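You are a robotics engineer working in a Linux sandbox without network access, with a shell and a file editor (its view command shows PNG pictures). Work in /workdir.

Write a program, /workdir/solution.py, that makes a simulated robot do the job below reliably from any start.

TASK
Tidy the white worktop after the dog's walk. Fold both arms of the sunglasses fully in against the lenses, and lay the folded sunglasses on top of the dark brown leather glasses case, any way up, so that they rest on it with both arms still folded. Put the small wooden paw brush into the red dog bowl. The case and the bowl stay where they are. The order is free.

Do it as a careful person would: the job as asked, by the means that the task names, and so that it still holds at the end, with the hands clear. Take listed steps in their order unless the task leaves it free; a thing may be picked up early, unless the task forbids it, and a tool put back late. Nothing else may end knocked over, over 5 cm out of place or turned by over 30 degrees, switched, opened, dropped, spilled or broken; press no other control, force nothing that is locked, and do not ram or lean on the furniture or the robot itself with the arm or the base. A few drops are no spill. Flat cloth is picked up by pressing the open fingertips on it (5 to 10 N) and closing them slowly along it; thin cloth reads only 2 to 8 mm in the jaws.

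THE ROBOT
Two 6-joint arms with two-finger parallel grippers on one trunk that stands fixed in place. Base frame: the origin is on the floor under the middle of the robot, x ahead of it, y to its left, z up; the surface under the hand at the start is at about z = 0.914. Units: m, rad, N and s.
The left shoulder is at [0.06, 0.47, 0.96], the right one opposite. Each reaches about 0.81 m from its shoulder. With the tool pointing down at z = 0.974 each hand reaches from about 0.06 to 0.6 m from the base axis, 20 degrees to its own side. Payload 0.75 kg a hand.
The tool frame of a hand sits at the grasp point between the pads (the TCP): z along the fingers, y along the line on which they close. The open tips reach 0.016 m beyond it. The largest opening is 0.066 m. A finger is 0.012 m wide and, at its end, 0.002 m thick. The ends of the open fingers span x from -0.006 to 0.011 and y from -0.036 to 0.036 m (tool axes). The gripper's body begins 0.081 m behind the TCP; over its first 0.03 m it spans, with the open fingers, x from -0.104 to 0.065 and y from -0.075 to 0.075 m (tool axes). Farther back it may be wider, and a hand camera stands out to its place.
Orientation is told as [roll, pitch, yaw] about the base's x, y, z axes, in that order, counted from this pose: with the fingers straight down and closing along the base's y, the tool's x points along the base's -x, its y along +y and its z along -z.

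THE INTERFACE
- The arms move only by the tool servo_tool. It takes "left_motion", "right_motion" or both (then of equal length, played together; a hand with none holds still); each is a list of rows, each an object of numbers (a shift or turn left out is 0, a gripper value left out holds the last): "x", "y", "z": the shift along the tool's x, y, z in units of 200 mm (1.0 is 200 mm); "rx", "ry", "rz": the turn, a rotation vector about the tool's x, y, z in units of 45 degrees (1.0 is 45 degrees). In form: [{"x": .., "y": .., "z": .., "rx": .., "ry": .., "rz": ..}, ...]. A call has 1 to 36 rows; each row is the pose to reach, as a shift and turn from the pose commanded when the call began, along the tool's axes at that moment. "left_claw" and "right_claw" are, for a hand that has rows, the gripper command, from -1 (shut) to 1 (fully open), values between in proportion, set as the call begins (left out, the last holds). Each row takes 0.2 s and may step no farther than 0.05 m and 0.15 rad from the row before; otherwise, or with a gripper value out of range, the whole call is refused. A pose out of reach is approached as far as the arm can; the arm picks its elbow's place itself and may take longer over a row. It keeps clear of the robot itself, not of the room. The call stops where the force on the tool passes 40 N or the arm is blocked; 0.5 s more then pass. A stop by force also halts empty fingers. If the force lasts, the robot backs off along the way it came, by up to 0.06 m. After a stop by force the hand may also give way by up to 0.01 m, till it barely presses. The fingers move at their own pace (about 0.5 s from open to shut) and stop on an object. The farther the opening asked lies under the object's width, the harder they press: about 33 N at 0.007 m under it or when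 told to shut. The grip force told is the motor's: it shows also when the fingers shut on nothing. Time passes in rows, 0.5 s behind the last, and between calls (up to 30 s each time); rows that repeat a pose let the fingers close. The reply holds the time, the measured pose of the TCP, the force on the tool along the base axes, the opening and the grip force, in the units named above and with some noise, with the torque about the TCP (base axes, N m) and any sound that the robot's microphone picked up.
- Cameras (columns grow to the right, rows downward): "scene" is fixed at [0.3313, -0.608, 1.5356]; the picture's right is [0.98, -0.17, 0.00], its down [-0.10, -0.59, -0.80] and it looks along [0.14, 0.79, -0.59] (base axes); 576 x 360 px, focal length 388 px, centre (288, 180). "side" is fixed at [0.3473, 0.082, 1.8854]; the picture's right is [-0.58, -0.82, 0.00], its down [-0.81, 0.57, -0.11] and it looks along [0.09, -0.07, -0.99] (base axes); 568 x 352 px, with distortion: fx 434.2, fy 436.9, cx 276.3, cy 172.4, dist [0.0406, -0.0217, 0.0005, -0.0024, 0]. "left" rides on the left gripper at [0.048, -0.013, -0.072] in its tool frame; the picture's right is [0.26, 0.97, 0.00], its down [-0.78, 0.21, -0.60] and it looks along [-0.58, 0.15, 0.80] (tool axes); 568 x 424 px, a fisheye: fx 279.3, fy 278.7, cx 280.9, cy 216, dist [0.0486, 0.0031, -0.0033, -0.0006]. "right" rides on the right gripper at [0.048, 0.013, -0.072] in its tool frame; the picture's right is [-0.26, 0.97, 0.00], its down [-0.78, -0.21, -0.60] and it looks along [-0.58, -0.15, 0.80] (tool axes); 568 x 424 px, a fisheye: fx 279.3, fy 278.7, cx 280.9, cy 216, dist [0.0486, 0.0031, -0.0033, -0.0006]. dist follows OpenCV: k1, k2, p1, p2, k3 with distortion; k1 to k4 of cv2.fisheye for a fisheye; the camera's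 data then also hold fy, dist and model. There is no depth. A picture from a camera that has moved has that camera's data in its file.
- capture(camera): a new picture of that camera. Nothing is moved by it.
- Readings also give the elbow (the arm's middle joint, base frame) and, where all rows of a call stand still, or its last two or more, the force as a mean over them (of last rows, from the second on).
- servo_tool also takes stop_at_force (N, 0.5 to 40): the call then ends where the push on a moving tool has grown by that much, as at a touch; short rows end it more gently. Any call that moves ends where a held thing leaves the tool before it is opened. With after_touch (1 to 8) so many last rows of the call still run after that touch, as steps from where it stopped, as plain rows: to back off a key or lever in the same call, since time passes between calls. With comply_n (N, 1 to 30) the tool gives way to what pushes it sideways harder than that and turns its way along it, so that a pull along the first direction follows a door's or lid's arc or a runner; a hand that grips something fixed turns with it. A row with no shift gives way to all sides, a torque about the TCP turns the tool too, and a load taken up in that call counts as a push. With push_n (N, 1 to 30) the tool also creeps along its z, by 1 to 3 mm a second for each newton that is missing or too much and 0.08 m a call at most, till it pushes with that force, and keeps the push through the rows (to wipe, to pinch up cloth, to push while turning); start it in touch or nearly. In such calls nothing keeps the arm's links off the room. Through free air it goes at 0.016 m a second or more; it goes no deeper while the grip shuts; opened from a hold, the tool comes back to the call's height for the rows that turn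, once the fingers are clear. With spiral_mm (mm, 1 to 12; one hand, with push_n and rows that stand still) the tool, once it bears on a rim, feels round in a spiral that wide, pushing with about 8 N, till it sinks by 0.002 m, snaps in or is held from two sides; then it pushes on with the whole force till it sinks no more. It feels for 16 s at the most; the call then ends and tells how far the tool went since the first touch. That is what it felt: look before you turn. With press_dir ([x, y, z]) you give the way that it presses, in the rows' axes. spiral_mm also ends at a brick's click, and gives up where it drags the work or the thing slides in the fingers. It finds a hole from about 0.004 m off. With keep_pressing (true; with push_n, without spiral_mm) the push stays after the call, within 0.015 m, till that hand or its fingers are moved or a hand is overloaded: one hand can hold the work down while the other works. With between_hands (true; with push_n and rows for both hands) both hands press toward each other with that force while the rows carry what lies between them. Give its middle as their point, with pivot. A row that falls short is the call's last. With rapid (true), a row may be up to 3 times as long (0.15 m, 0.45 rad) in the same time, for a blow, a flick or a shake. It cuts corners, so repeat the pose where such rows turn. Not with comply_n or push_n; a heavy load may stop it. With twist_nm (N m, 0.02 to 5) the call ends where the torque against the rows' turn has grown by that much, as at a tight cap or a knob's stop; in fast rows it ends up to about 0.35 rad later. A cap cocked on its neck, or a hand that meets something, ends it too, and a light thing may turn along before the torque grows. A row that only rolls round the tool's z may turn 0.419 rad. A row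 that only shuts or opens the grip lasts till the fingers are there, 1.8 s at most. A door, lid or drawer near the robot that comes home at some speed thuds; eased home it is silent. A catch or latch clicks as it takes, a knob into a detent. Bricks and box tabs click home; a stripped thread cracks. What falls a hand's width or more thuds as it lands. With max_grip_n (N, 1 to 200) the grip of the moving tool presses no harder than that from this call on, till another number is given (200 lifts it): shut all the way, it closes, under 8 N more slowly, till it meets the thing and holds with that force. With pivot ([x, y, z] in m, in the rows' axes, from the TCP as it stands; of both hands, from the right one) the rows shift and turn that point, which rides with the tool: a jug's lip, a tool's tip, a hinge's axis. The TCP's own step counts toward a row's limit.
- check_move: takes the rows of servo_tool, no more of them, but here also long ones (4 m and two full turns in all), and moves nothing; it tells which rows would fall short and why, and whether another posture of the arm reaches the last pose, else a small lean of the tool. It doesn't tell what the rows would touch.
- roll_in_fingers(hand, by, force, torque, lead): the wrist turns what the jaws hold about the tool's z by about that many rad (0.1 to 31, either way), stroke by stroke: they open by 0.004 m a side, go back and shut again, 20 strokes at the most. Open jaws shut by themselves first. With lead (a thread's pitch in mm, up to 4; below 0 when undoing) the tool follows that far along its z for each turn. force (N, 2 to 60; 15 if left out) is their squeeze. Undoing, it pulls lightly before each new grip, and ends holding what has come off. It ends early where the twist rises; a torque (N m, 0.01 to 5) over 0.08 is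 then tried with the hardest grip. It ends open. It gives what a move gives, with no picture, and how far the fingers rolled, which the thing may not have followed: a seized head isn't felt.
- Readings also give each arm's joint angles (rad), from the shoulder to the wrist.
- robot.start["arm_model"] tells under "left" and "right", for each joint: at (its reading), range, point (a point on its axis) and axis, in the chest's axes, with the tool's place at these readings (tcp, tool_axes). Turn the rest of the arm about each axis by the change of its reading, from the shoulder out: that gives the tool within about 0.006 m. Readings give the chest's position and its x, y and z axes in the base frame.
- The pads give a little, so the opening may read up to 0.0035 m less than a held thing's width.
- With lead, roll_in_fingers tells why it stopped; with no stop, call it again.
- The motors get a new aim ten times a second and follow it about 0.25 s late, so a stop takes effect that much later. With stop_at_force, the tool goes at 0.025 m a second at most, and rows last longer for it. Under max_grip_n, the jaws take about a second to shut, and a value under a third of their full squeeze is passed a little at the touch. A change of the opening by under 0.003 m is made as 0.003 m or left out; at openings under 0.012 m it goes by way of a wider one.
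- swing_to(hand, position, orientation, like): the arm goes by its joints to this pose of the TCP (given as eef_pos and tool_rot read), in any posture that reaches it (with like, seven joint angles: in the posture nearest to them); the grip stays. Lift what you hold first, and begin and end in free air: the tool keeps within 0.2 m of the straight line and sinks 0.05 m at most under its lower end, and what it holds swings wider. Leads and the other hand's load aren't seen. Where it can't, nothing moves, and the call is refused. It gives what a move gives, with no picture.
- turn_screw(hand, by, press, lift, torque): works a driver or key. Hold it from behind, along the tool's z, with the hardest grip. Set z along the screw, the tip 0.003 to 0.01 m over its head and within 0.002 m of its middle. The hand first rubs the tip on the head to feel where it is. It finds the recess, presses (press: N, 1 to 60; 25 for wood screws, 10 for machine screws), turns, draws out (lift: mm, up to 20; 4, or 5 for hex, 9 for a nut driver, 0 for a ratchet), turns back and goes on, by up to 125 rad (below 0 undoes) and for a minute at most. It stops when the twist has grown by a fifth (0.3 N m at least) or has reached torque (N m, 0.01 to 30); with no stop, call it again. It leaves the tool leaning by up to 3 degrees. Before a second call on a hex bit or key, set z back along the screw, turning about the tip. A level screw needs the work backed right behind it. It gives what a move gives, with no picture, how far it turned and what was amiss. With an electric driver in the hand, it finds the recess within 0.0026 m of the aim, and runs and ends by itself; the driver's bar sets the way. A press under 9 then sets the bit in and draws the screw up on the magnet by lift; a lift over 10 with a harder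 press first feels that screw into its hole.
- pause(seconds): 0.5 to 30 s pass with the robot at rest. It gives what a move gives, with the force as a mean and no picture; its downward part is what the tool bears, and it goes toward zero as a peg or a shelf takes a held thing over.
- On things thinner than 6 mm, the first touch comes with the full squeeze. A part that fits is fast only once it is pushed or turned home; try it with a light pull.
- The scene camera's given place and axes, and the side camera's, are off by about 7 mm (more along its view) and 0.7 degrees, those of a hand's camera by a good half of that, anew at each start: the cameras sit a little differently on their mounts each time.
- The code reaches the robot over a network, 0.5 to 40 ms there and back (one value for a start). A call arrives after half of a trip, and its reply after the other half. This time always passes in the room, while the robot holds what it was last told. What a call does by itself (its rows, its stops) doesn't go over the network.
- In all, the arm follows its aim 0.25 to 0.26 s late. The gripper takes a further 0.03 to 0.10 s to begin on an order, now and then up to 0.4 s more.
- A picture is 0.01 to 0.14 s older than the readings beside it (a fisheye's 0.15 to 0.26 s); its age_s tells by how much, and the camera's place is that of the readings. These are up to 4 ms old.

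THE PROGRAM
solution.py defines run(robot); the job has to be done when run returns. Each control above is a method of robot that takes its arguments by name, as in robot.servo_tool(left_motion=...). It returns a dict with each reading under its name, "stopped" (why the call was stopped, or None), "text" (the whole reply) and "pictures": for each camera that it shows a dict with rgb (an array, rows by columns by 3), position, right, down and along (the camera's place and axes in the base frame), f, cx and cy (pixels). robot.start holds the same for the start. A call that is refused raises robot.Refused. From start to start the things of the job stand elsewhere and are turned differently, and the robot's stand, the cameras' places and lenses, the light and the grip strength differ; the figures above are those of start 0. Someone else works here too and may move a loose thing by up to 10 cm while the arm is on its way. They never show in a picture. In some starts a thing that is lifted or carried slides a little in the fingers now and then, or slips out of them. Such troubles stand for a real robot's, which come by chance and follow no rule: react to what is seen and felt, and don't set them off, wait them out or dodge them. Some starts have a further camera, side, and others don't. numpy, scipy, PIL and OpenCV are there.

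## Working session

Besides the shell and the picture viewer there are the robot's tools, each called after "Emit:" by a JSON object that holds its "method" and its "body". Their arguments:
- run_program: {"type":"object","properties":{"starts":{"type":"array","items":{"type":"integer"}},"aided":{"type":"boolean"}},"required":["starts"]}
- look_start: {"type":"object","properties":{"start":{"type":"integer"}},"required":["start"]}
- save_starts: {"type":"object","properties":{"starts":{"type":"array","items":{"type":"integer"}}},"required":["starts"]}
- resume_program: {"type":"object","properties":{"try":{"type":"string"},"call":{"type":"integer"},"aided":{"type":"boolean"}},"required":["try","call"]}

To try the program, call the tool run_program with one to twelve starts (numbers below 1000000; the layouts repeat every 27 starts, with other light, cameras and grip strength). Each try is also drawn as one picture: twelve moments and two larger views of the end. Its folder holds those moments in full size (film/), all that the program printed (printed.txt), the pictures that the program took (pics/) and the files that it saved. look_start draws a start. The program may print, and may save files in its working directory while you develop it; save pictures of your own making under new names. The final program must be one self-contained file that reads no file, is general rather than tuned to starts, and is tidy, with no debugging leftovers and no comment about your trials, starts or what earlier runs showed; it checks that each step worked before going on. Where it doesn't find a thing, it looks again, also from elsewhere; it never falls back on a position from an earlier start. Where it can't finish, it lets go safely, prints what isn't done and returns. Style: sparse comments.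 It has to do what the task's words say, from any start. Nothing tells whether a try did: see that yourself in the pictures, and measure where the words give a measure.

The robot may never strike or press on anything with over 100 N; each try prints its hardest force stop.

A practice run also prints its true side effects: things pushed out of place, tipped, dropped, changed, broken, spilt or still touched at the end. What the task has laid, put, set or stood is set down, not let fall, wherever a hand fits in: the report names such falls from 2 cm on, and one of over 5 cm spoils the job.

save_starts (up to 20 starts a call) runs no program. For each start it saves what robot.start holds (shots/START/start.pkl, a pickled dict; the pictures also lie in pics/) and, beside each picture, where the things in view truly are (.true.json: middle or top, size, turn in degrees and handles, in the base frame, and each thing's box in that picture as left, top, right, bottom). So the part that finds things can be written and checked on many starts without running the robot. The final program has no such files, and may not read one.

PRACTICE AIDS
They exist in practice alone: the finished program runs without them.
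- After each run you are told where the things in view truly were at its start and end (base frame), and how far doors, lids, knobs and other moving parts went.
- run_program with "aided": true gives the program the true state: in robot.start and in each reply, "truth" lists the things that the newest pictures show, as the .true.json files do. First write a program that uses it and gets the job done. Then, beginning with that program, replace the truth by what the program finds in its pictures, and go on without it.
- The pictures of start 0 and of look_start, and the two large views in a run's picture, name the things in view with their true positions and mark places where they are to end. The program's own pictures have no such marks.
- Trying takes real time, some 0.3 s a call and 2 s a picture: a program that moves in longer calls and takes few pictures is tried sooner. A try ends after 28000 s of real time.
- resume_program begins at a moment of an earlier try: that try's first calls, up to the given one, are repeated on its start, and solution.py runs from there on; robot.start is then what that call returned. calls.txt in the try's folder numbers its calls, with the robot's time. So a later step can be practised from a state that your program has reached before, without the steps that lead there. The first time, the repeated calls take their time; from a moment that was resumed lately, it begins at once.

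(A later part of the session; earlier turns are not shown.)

```bash
cd /workdir && cmp solution.py dev/main.py && echo same && wc -l solution.py && python3 -c "import ast;ast.parse(open('solution.py').read());print('ok')" && grep -n "open(\|truth\|imwrite\|pickle" solution.py | head
```

```text
same
1502 solution.py
ok
```

Emit:
{"method": "run_program", "body": {"starts": [80,81,82,83,84,85,86,87,88]}}

```text
start 80: the program ran to its end; ended at 157 s after 85 calls; force stops 0; side effects: none; picture: runs/028_start80/film.png
truly, at the start (base frame, m): left sunglasses arm middle [0.458, -0.023, 0.997], turned to 0.0 degrees (shut 0.0, open 87.0); right sunglasses arm middle [0.444, -0.164, 0.997], turned to 0.0 degrees (shut 0.0, open 87.0); pair of sunglasses middle [0.448, -0.093, 0.917], turned -96.0 degrees; leather glasses case middle [0.39, 0.166, 0.93], turned 68.0 degrees; paw brush middle [0.525, -0.02, 0.931], turned 77.0 degrees; dog food bowl middle [0.57, 0.206, 0.941], turned -96.0 degrees; lead loop clamp middle [0.665, -0.104, 0.931], turned 57.0 degrees; jar clasp middle [0.703, 0.077, 1.08], turned to 0.0 degrees (shut 0.0, open 75.0); dotted dog lead middle [0.664, -0.057, 0.93], its own corners [[0.634, 0.024, 0.915], [0.663, -0.103, 0.915], [0.662, -0.103, 0.945], [0.635, 0.024, 0.945]], 19% lying open; snap hook middle [0.654, 0.061, 0.931], turned -128.0 degrees
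truly, at the end (base frame, m): left sunglasses arm middle [0.388, 0.16, 0.958], turned to 87.0 degrees (shut 0.0, open 87.0); right sunglasses arm middle [0.388, 0.16, 0.965], turned to 81.8 degrees (shut 0.0, open 87.0); pair of sunglasses middle [0.387, 0.161, 0.95], turned -111.0 degrees; leather glasses case middle [0.39, 0.166, 0.93], turned 68.0 degrees; paw brush middle [0.571, 0.202, 0.941], turned 153.0 degrees; dog food bowl middle [0.57, 0.206, 0.941], turned -96.0 degrees; right drawer middle [0.493, -0.501, 0.741], slid to 0.0 (shut 0.0, open 0.42)
truly, parts that move: left sunglasses arm turns from 0 (shut) to 87 (open) degrees: 0 at the start, 0 to 87 on the way, 87 at the end; right sunglasses arm turns from 0 (shut) to 87 (open) degrees: 0 at the start, 0 to 81.8 on the way, 81.8 at the end; jar clasp turns from 0 (shut) to 75 (open) degrees: 0 at the start, 0 to 0 on the way, 0 at the end; right drawer slides from 0 (shut) to 420 (open) mm: 0 at the start, 0 to 0 on the way, 0 at the end; left drawer slides from 0 (shut) to 420 (open) mm: 0 at the start, 0 to 0 on the way, 0 at the end; crate bolt slides from 0 (shut) to 43 (open) mm: 0 at the start, 0 to 0 on the way, 0 at the end

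start 81: the program ran to its end; ended at 211 s after 107 calls; force stops 0; side effects: none; picture: runs/028_start81/film.png
truly, at the start (base frame, m): left sunglasses arm middle [0.522, -0.101, 0.997], turned to 0.0 degrees (shut 0.0, open 87.0); right sunglasses arm middle [0.512, -0.241, 0.997], turned to 0.0 degrees (shut 0.0, open 87.0); pair of sunglasses middle [0.514, -0.171, 0.917], turned -94.0 degrees; leather glasses case middle [0.422, -0.01, 0.93], turned -157.0 degrees; paw brush middle [0.627, -0.003, 0.931], turned 82.0 degrees; dog food bowl middle [0.545, 0.192, 0.941], turned -112.0 degrees
truly, at the end (base frame, m): left sunglasses arm middle [0.431, -0.008, 0.958], turned to 87.0 degrees (shut 0.0, open 87.0); right sunglasses arm middle [0.431, -0.008, 0.965], turned to 81.8 degrees (shut 0.0, open 87.0); pair of sunglasses middle [0.431, -0.007, 0.95], turned -158.0 degrees; leather glasses case middle [0.423, -0.01, 0.93], turned -157.0 degrees; paw brush middle [0.547, 0.188, 0.941], turned 159.0 degrees; dog food bowl middle [0.545, 0.192, 0.941], turned -112.0 degrees; crate bolt middle [0.354, -0.289, 0.641], slid to 0.0 (shut 0.0, open 0.043); right drawer middle [0.571, -0.577, 0.741], slid to 0.0 (shut 0.0, open 0.42)
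truly, parts that move: left sunglasses arm turns from 0 (shut) to 87 (open) degrees: 0 at the start, 0 to 87 on the way, 87 at the end; right sunglasses arm turns from 0 (shut) to 87 (open) degrees: 0 at the start, 0 to 81.8 on the way, 81.8 at the end; crate bolt slides from 0 (shut) to 43 (open) mm: 0 at the start, 0 to 0 on the way, 0 at the end; right drawer slides from 0 (shut) to 420 (open) mm: 0 at the start, 0 to 0 on the way, 0 at the end; left drawer slides from 0 (shut) to 420 (open) mm: 0 at the start, 0 to 0 on the way, 0 at the end; jar clasp turns from 0 (shut) to 75 (open) degrees: 0 at the start, 0 to 0 on the way, 0 at the end

start 82: the program ran to its end; ended at 163 s after 81 calls; force stops 0; side effects: none; picture: runs/028_start82/film.png
truly, at the start (base frame, m): left sunglasses arm middle [0.447, -0.011, 0.997], turned to 0.0 degrees (shut 0.0, open 87.0); right sunglasses arm middle [0.458, -0.151, 0.997], turned to 0.0 degrees (shut 0.0, open 87.0); pair of sunglasses middle [0.45, -0.081, 0.917], turned -86.0 degrees; leather glasses case middle [0.328, 0.056, 0.93], turned -166.0 degrees; paw brush middle [0.517, -0.032, 0.931], turned 93.0 degrees; dog food bowl middle [0.432, 0.255, 0.941], turned -105.0 degrees; jar clasp middle [0.67, 0.131, 1.08], turned to 0.0 degrees (shut 0.0, open 75.0); snap hook middle [0.625, 0.107, 0.931], turned -118.0 degrees; treat jar lid middle [0.697, 0.161, 1.131], turned to -0.0 degrees (shut 0.0, open 150.0); dog biscuit middle [0.678, 0.164, 1.021], turned -35.0 degrees; dog biscuit middle [0.672, 0.175, 0.998], turned 87.0 degrees; dog biscuit middle [0.675, 0.203, 0.991], turned -125.0 degrees; dog biscuit middle [0.667, 0.195, 0.959], turned -104.0 degrees
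truly, at the end (base frame, m): left sunglasses arm middle [0.338, 0.058, 0.958], turned to 87.0 degrees (shut 0.0, open 87.0); right sunglasses arm middle [0.337, 0.058, 0.965], turned to 81.8 degrees (shut 0.0, open 87.0); pair of sunglasses middle [0.337, 0.059, 0.95], turned -165.0 degrees; leather glasses case middle [0.328, 0.056, 0.93], turned -166.0 degrees; paw brush middle [0.439, 0.251, 0.941], turned 150.0 degrees; dog food bowl middle [0.432, 0.255, 0.941], turned -105.0 degrees; right drawer middle [0.566, -0.475, 0.741], slid to 0.0 (shut 0.0, open 0.42)
truly, parts that move: left sunglasses arm turns from 0 (shut) to 87 (open) degrees: 0 at the start, 0 to 87 on the way, 87 at the end; right sunglasses arm turns from 0 (shut) to 87 (open) degrees: 0 at the start, 0 to 81.8 on the way, 81.8 at the end; jar clasp turns from 0 (shut) to 75 (open) degrees: 0 at the start, 0 to 0 on the way, 0 at the end; treat jar lid turns from 0 (shut) to 150 (open) degrees: -0 at the start, -0 to -0 on the way, -0 at the end; right drawer slides from 0 (shut) to 420 (open) mm: 0 at the start, 0 to 0 on the way, 0 at the end; left drawer slides from 0 (shut) to 420 (open) mm: 0 at the start, 0 to 0 on the way, 0 at the end; crate bolt slides from 0 (shut) to 43 (open) mm: 0 at the start, 0 to 0 on the way, 0 at the end

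start 83: the program ran to its end; ended at 213 s after 111 calls; force stops 0; side effects: none; picture: runs/028_start83/film.png
truly, at the start (base frame, m): left sunglasses arm middle [0.517, -0.095, 0.997], turned to 0.0 degrees (shut 0.0, open 87.0); right sunglasses arm middle [0.502, -0.236, 0.997], turned to 0.0 degrees (shut 0.0, open 87.0); pair of sunglasses middle [0.507, -0.165, 0.917], turned -96.0 degrees; leather glasses case middle [0.461, -0.02, 0.93], turned -6.0 degrees; paw brush middle [0.606, -0.07, 0.931], turned -56.0 degrees; dog food bowl middle [0.55, 0.152, 0.941], turned 161.0 degrees
truly, at the end (base frame, m): left sunglasses arm middle [0.455, -0.019, 0.958], turned to 87.0 degrees (shut 0.0, open 87.0); right sunglasses arm middle [0.454, -0.019, 0.965], turned to 81.8 degrees (shut 0.0, open 87.0); pair of sunglasses middle [0.455, -0.018, 0.95], turned 175.0 degrees; leather glasses case middle [0.461, -0.019, 0.93], turned -6.0 degrees; paw brush middle [0.551, 0.151, 0.941], turned -44.0 degrees; dog food bowl middle [0.55, 0.152, 0.941], turned 161.0 degrees; right drawer middle [0.552, -0.573, 0.741], slid to 0.0 (shut 0.0, open 0.42); crate bolt middle [0.343, -0.279, 0.641], slid to 0.0 (shut 0.0, open 0.043)
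truly, parts that move: left sunglasses arm turns from 0 (shut) to 87 (open) degrees: 0 at the start, 0 to 87 on the way, 87 at the end; right sunglasses arm turns from 0 (shut) to 87 (open) degrees: 0 at the start, 0 to 81.9 on the way, 81.8 at the end; right drawer slides from 0 (shut) to 420 (open) mm: 0 at the start, 0 to 0 on the way, 0 at the end; crate bolt slides from 0 (shut) to 43 (open) mm: 0 at the start, 0 to 0 on the way, 0 at the end; left drawer slides from 0 (shut) to 420 (open) mm: 0 at the start, 0 to 0 on the way, 0 at the end; jar clasp turns from 0 (shut) to 75 (open) degrees: 0 at the start, 0 to 0 on the way, 0 at the end

start 84: the program ran to its end; ended at 242 s after 148 calls; force stops 0; side effects: none; picture: runs/028_start84/film.png
truly, at the start (base frame, m): left sunglasses arm middle [0.454, 0.068, 0.997], turned to 0.0 degrees (shut 0.0, open 87.0); right sunglasses arm middle [0.447, -0.073, 0.997], turned to 0.0 degrees (shut 0.0, open 87.0); pair of sunglasses middle [0.448, -0.002, 0.917], turned -93.0 degrees; leather glasses case middle [0.367, 0.234, 0.93], turned 99.0 degrees; paw brush middle [0.525, 0.122, 0.931], turned -92.0 degrees; dog food bowl middle [0.552, 0.303, 0.941], turned -93.0 degrees; jar clasp middle [0.692, 0.182, 1.08], turned to 0.0 degrees (shut 0.0, open 75.0); snap hook middle [0.644, 0.163, 0.931], turned -125.0 degrees
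truly, at the end (base frame, m): left sunglasses arm middle [0.37, 0.223, 0.958], turned to 87.0 degrees (shut 0.0, open 87.0); right sunglasses arm middle [0.371, 0.223, 0.965], turned to 81.8 degrees (shut 0.0, open 87.0); pair of sunglasses middle [0.369, 0.223, 0.95], turned -80.0 degrees; leather glasses case middle [0.367, 0.234, 0.93], turned 99.0 degrees; paw brush middle [0.554, 0.302, 0.941], turned -29.0 degrees; dog food bowl middle [0.552, 0.303, 0.941], turned -93.0 degrees; right drawer middle [0.516, -0.407, 0.741], slid to 0.0 (shut 0.0, open 0.42)
truly, parts that move: left sunglasses arm turns from 0 (shut) to 87 (open) degrees: 0 at the start, 0 to 87 on the way, 87 at the end; right sunglasses arm turns from 0 (shut) to 87 (open) degrees: 0 at the start, 0 to 82 on the way, 81.8 at the end; jar clasp turns from 0 (shut) to 75 (open) degrees: 0 at the start, 0 to 0 on the way, 0 at the end; right drawer slides from 0 (shut) to 420 (open) mm: 0 at the start, 0 to 0 on the way, 0 at the end; left drawer slides from 0 (shut) to 420 (open) mm: 0 at the start, 0 to 0 on the way, 0 at the end; treat jar lid turns from 0 (shut) to 150 (open) degrees: -0 at the start, -0 to -0 on the way, -0 at the end; crate bolt slides from 0 (shut) to 43 (open) mm: 0 at the start, 0 to 0 on the way, 0 at the end
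Setback: the left arm stopped in row 4 (left hand): the held thing left the tool; the commanded pose is now the measured one

start 85: the program ran to its end; ended at 225 s after 128 calls; force stops 5, the hardest at 40 N; side effects: none; picture: runs/028_start85/film.png
truly, at the start (base frame, m): left sunglasses arm middle [0.535, -0.107, 0.997], turned to 0.0 degrees (shut 0.0, open 87.0); right sunglasses arm middle [0.518, -0.247, 0.997], turned to 0.0 degrees (shut 0.0, open 87.0); pair of sunglasses middle [0.524, -0.177, 0.917], turned -97.0 degrees; leather glasses case middle [0.48, -0.03, 0.93], turned -7.0 degrees; paw brush middle [0.599, -0.036, 0.931], turned -97.0 degrees; dog food bowl middle [0.622, 0.158, 0.941], turned 80.0 degrees
truly, at the end (base frame, m): left sunglasses arm middle [0.475, -0.03, 0.958], turned to 87.0 degrees (shut 0.0, open 87.0); right sunglasses arm middle [0.474, -0.03, 0.965], turned to 81.8 degrees (shut 0.0, open 87.0); pair of sunglasses middle [0.475, -0.029, 0.95], turned 174.0 degrees; leather glasses case middle [0.48, -0.03, 0.93], turned -7.0 degrees; paw brush middle [0.621, 0.157, 0.941], turned 149.0 degrees; dog food bowl middle [0.622, 0.158, 0.941], turned 80.0 degrees; right drawer middle [0.563, -0.585, 0.741], slid to 0.0 (shut 0.0, open 0.42); crate bolt middle [0.358, -0.288, 0.641], slid to 0.0 (shut 0.0, open 0.043)
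truly, parts that move: left sunglasses arm turns from 0 (shut) to 87 (open) degrees: 0 at the start, 0 to 87 on the way, 87 at the end; right sunglasses arm turns from 0 (shut) to 87 (open) degrees: 0 at the start, 0 to 81.8 on the way, 81.8 at the end; crate bolt slides from 0 (shut) to 43 (open) mm: 0 at the start, 0 to 0 on the way, 0 at the end; right drawer slides from 0 (shut) to 420 (open) mm: 0 at the start, 0 to 0 on the way, 0 at the end; left drawer slides from 0 (shut) to 420 (open) mm: 0 at the start, 0 to 0 on the way, 0 at the end; jar clasp turns from 0 (shut) to 75 (open) degrees: 0 at the start, 0 to 0 on the way, 0 at the end

start 86: the program ran to its end; ended at 226 s after 122 calls; force stops 0; side effects: none; picture: runs/028_start86/film.png
truly, at the start (base frame, m): left sunglasses arm middle [0.445, -0.126, 0.997], turned to 0.0 degrees (shut 0.0, open 87.0); right sunglasses arm middle [0.437, -0.267, 0.997], turned to 0.0 degrees (shut 0.0, open 87.0); pair of sunglasses middle [0.438, -0.196, 0.917], turned -93.0 degrees; leather glasses case middle [0.406, -0.061, 0.93], turned -179.0 degrees; paw brush middle [0.547, -0.061, 0.931], turned -103.0 degrees; dog food bowl middle [0.482, 0.184, 0.941], turned 84.0 degrees; lead loop clamp middle [0.655, -0.197, 0.931], turned 60.0 degrees; dotted dog lead middle [0.652, -0.15, 0.93], its own corners [[0.618, -0.071, 0.915], [0.653, -0.196, 0.915], [0.652, -0.196, 0.945], [0.618, -0.07, 0.945]], 19% lying open
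truly, at the end (base frame, m): left sunglasses arm middle [0.415, -0.063, 0.958], turned to 87.0 degrees (shut 0.0, open 87.0); right sunglasses arm middle [0.414, -0.063, 0.965], turned to 81.8 degrees (shut 0.0, open 87.0); pair of sunglasses middle [0.414, -0.062, 0.95], turned -179.0 degrees; leather glasses case middle [0.406, -0.061, 0.93], turned -179.0 degrees; paw brush middle [0.483, 0.183, 0.941], turned 150.0 degrees; dog food bowl middle [0.482, 0.184, 0.941], turned 84.0 degrees; right drawer middle [0.502, -0.602, 0.741], slid to 0.0 (shut 0.0, open 0.42); crate bolt middle [0.28, -0.318, 0.641], slid to 0.0 (shut 0.0, open 0.043)
truly, parts that move: left sunglasses arm turns from 0 (shut) to 87 (open) degrees: 0 at the start, 0 to 87 on the way, 87 at the end; right sunglasses arm turns from 0 (shut) to 87 (open) degrees: 0 at the start, 0 to 81.8 on the way, 81.8 at the end; right drawer slides from 0 (shut) to 420 (open) mm: 0 at the start, 0 to 0 on the way, 0 at the end; crate bolt slides from 0 (shut) to 43 (open) mm: 0 at the start, 0 to 0 on the way, 0 at the end; left drawer slides from 0 (shut) to 420 (open) mm: 0 at the start, 0 to 0 on the way, 0 at the end; jar clasp turns from 0 (shut) to 75 (open) degrees: 0 at the start, 0 to 0 on the way, 0 at the end
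Setback: the paw brush moved

start 87: the program ran to its end; ended at 174 s after 88 calls; force stops 0; side effects: none; picture: runs/028_start87/film.png
truly, at the start (base frame, m): left sunglasses arm middle [0.48, -0.009, 0.997], turned to 0.0 degrees (shut 0.0, open 87.0); right sunglasses arm middle [0.484, -0.15, 0.997], turned to 0.0 degrees (shut 0.0, open 87.0); pair of sunglasses middle [0.48, -0.079, 0.917], turned -88.0 degrees; leather glasses case middle [0.362, 0.086, 0.93], turned 56.0 degrees; paw brush middle [0.474, 0.057, 0.931], turned -91.0 degrees; dog food bowl middle [0.56, 0.233, 0.941], turned -88.0 degrees; jar clasp middle [0.709, 0.124, 1.08], turned to 0.0 degrees (shut 0.0, open 75.0)
truly, at the end (base frame, m): left sunglasses arm middle [0.358, 0.081, 0.958], turned to 87.0 degrees (shut 0.0, open 87.0); right sunglasses arm middle [0.358, 0.08, 0.965], turned to 81.8 degrees (shut 0.0, open 87.0); pair of sunglasses middle [0.357, 0.081, 0.95], turned -123.0 degrees; leather glasses case middle [0.362, 0.086, 0.93], turned 56.0 degrees; paw brush middle [0.56, 0.232, 0.941], turned -31.0 degrees; dog food bowl middle [0.56, 0.233, 0.941], turned -88.0 degrees; right drawer middle [0.579, -0.477, 0.741], slid to 0.0 (shut 0.0, open 0.42)
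truly, parts that move: left sunglasses arm turns from 0 (shut) to 87 (open) degrees: 0 at the start, 0 to 87 on the way, 87 at the end; right sunglasses arm turns from 0 (shut) to 87 (open) degrees: 0 at the start, 0 to 81.9 on the way, 81.8 at the end; jar clasp turns from 0 (shut) to 75 (open) degrees: 0 at the start, 0 to 0 on the way, 0 at the end; right drawer slides from 0 (shut) to 420 (open) mm: 0 at the start, 0 to 0 on the way, 0 at the end; left drawer slides from 0 (shut) to 420 (open) mm: 0 at the start, 0 to 0 on the way, 0 at the end; crate bolt slides from 0 (shut) to 43 (open) mm: 0 at the start, 0 to 0 on the way, 0 at the end

start 88: the program ran to its end; ended at 170 s after 88 calls; force stops 0; side effects: none; picture: runs/028_start88/film.png
truly, at the start (base frame, m): left sunglasses arm middle [0.447, 0.063, 0.997], turned to 0.0 degrees (shut 0.0, open 87.0); right sunglasses arm middle [0.439, -0.078, 0.997], turned to 0.0 degrees (shut 0.0, open 87.0); pair of sunglasses middle [0.441, -0.007, 0.917], turned -93.0 degrees; leather glasses case middle [0.381, 0.196, 0.93], turned -99.0 degrees; paw brush middle [0.541, 0.121, 0.931], turned -96.0 degrees; dog food bowl middle [0.548, 0.297, 0.941], turned -93.0 degrees; brass post box middle [0.704, -0.615, 1.093], turned -146.0 degrees; jar clasp middle [0.687, 0.175, 1.08], turned to 0.0 degrees (shut 0.0, open 75.0); post box lid middle [0.701, -0.61, 1.274], turned to -0.0 degrees (shut 0.0, open 115.0); snap hook middle [0.639, 0.156, 0.931], turned -125.0 degrees
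truly, at the end (base frame, m): left sunglasses arm middle [0.385, 0.205, 0.958], turned to 87.0 degrees (shut 0.0, open 87.0); right sunglasses arm middle [0.385, 0.204, 0.965], turned to 81.8 degrees (shut 0.0, open 87.0); pair of sunglasses middle [0.384, 0.205, 0.95], turned -99.0 degrees; leather glasses case middle [0.382, 0.197, 0.93], turned -99.0 degrees; paw brush middle [0.555, 0.292, 0.941], turned -44.0 degrees; dog food bowl middle [0.548, 0.297, 0.941], turned -93.0 degrees; right drawer middle [0.504, -0.412, 0.741], slid to 0.0 (shut 0.0, open 0.42)
truly, parts that move: left sunglasses arm turns from 0 (shut) to 87 (open) degrees: 0 at the start, 0 to 87 on the way, 87 at the end; right sunglasses arm turns from 0 (shut) to 87 (open) degrees: 0 at the start, 0 to 81.8 on the way, 81.8 at the end; jar clasp turns from 0 (shut) to 75 (open) degrees: 0 at the start, 0 to 0 on the way, 0 at the end; post box lid turns from 0 (shut) to 115 (open) degrees: -0 at the start, -0 to -0 on the way, -0 at the end; right drawer slides from 0 (shut) to 420 (open) mm: 0 at the start, 0 to 0 on the way, 0 at the end; left drawer slides from 0 (shut) to 420 (open) mm: 0 at the start, 0 to 0 on the way, 0 at the end; treat jar lid turns from 0 (shut) to 150 (open) degrees: -0 at the start, -0 to -0 on the way, -0 at the end
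```

View /workdir/runs/028_start84/film.png

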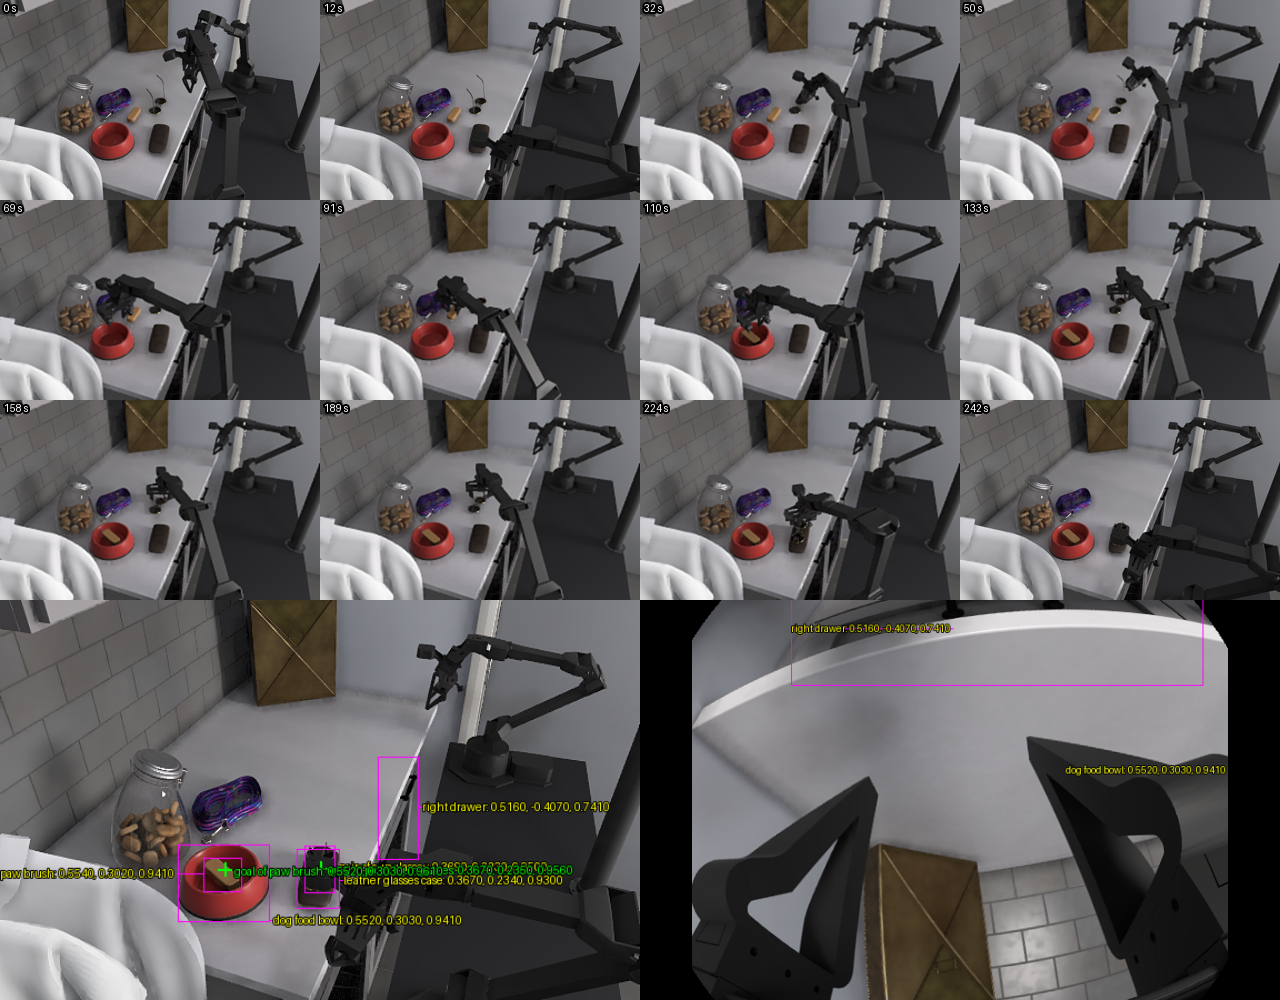

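View /workdir/runs/028_start85/film.png

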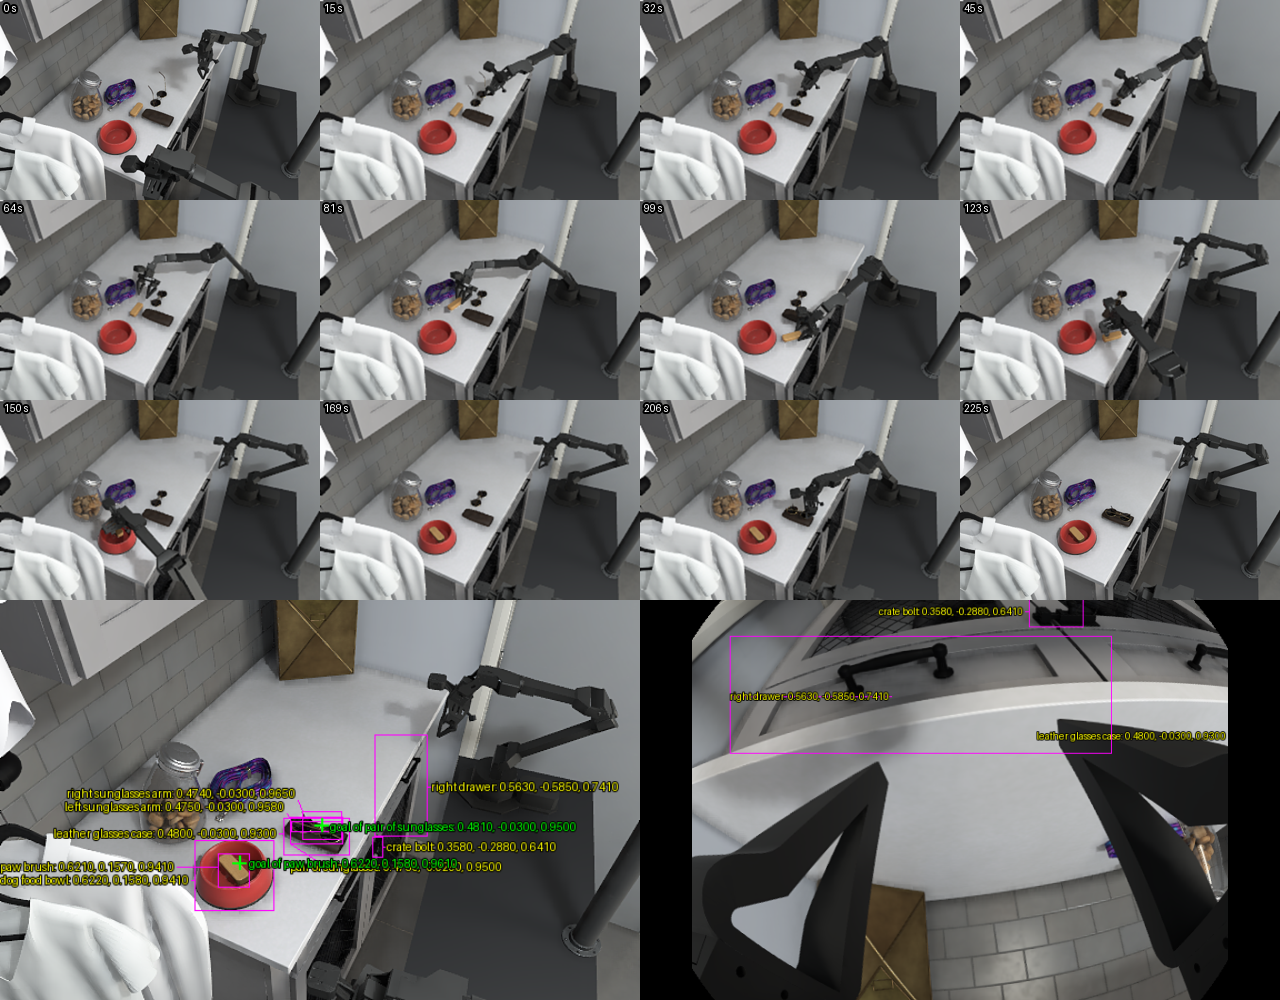

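```bash
cd /workdir && sed -n 1,40p dev/stops.py; ls runs/028_start85; grep -n -i "stop" runs/028_start85/calls.txt | cut -c1-260 | head -30
```

```text
import sys,pickle,glob
sys.path.insert(0,'/workdir/dev')
from main import *
np.set_printoptions(suppress=True,linewidth=200,precision=2)
def rq(r,h):
    p=np.array(r[h+'_eef_pos'])-[.06,.47*(1 if h=='left' else -1),.96]
    return inverse(p,Rotation.from_euler('xyz',r[h+'_tool_rot']).as_matrix()@DOWN_TOOL)
if __name__=='__main__':
  for arg in sys.argv[1:]:
    f,_,sel=arg.partition(':');a,b=map(int,sel.split('-'))
    L=pickle.load(open(f'runs/{f}/log.pkl','rb'));last=L[0][2]
    for i,(n,k,r) in enumerate(L):
        h=k.get('hand') or next((h for h in('left','right') if h+'_motion' in k),None)
        if h:
            q=rq(r,h)
            if a<=i<=b: print(i,n[:5],h[0],len(k.get(h+'_motion',[])),'b',round(q[2]-CRANK,2),'dq',q-rq(last,h),'F',(about(2,-q[0])@r[h+'_contact_force']).round(),np.array(r[h+'_eef_pos'])*1e3,str(r['stopped'])[8:17],{k:v for k,v in r.items() if 'stopped' in k and k!='stopped' and 0})
            last=r
calls.txt
film
film.png
pics
printed.txt
solution.py
```

```bash
cd /workdir && head -c 600 runs/028_start85/calls.txt; echo; cat runs/028_start85/calls.txt | cut -c1-150 | awk 'NR>=1' | sed -n 1,130p | cut -c1-110 | grep -v capture | head -100
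```

```text
1 0.8 s swing_to
2 5.0 s servo_tool
3 5.7 s swing_to
4 8.6 s servo_tool
5 8.6 s capture
6 9.3 s capture
7 14.9 s servo_tool
8 14.9 s capture
9 17.3 s servo_tool
10 20.1 s servo_tool
11 20.1 s capture
12 26.9 s servo_tool
13 27.8 s servo_tool
14 30.0 s servo_tool
15 32.4 s servo_tool
16 34.1 s servo_tool
17 34.1 s capture
18 36.1 s servo_tool
19 39.3 s servo_tool
20 39.3 s capture
21 45.3 s servo_tool
22 46.2 s servo_tool
23 48.3 s servo_tool
24 51.1 s servo_tool
25 52.8 s servo_tool
26 52.8 s capture
27 58.0 s servo_tool
28 58.0 s capture
29 63.6 s servo_tool
30 63.6 s capture
31 65.6 s servo_
1 0.8 s swing_to
2 5.0 s servo_tool
3 5.7 s swing_to
4 8.6 s servo_tool
7 14.9 s servo_tool
9 17.3 s servo_tool
10 20.1 s servo_tool
12 26.9 s servo_tool
13 27.8 s servo_tool
14 30.0 s servo_tool
15 32.4 s servo_tool
16 34.1 s servo_tool
18 36.1 s servo_tool
19 39.3 s servo_tool
21 45.3 s servo_tool
22 46.2 s servo_tool
23 48.3 s servo_tool
24 51.1 s servo_tool
25 52.8 s servo_tool
27 58.0 s servo_tool
29 63.6 s servo_tool
31 65.6 s servo_tool
33 67.2 s servo_tool
34 68.1 s servo_tool
35 69.0 s servo_tool
36 70.3 s servo_tool
37 71.0 s swing_to
38 71.9 s servo_tool
39 72.8 s servo_tool
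40 75.1 s servo_tool
41 76.2 s servo_tool
43 77.8 s servo_tool
44 79.5 s servo_tool
46 81.3 s servo_tool
47 82.0 s swing_to
48 83.4 s servo_tool
49 84.1 s swing_to
50 85.0 s servo_tool
51 85.8 s swing_to
52 86.7 s servo_tool
53 87.5 s swing_to
54 93.0 s servo_tool
56 94.4 s servo_tool
57 95.3 s servo_tool
59 96.8 s servo_tool
60 98.8 s servo_tool
61 101.3 s servo_tool
62 104.3 s servo_tool
63 106.6 s servo_tool
65 114.5 s servo_tool
66 119.9 s servo_tool
68 123.3 s servo_tool
70 129.7 s servo_tool
72 132.4 s servo_tool
74 134.0 s servo_tool
75 134.9 s servo_tool
76 135.8 s servo_tool
77 136.7 s servo_tool
78 137.6 s servo_tool
79 139.9 s servo_tool
81 141.7 s servo_tool
82 143.2 s servo_tool
84 149.6 s servo_tool
86 151.9 s servo_tool
87 152.8 s servo_tool
88 153.7 s servo_tool
90 155.3 s servo_tool
91 157.6 s servo_tool
92 160.1 s servo_tool
93 162.1 s servo_tool
94 163.6 s servo_tool
96 169.2 s servo_tool
97 174.6 s servo_tool
99 177.8 s servo_tool
101 182.2 s servo_tool
103 188.5 s servo_tool
105 191.0 s servo_tool
107 192.6 s servo_tool
108 194.3 s servo_tool
109 195.4 s servo_tool
111 197.1 s servo_tool
112 199.0 s servo_tool
114 206.0 s servo_tool
116 207.4 s servo_tool
117 208.3 s servo_tool
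118 209.3 s servo_tool
120 210.9 s servo_tool
121 212.2 s servo_tool
122 213.5 s servo_tool
123 216.0 s servo_tool
124 219.6 s servo_tool
126 225.2 s servo_tool
```

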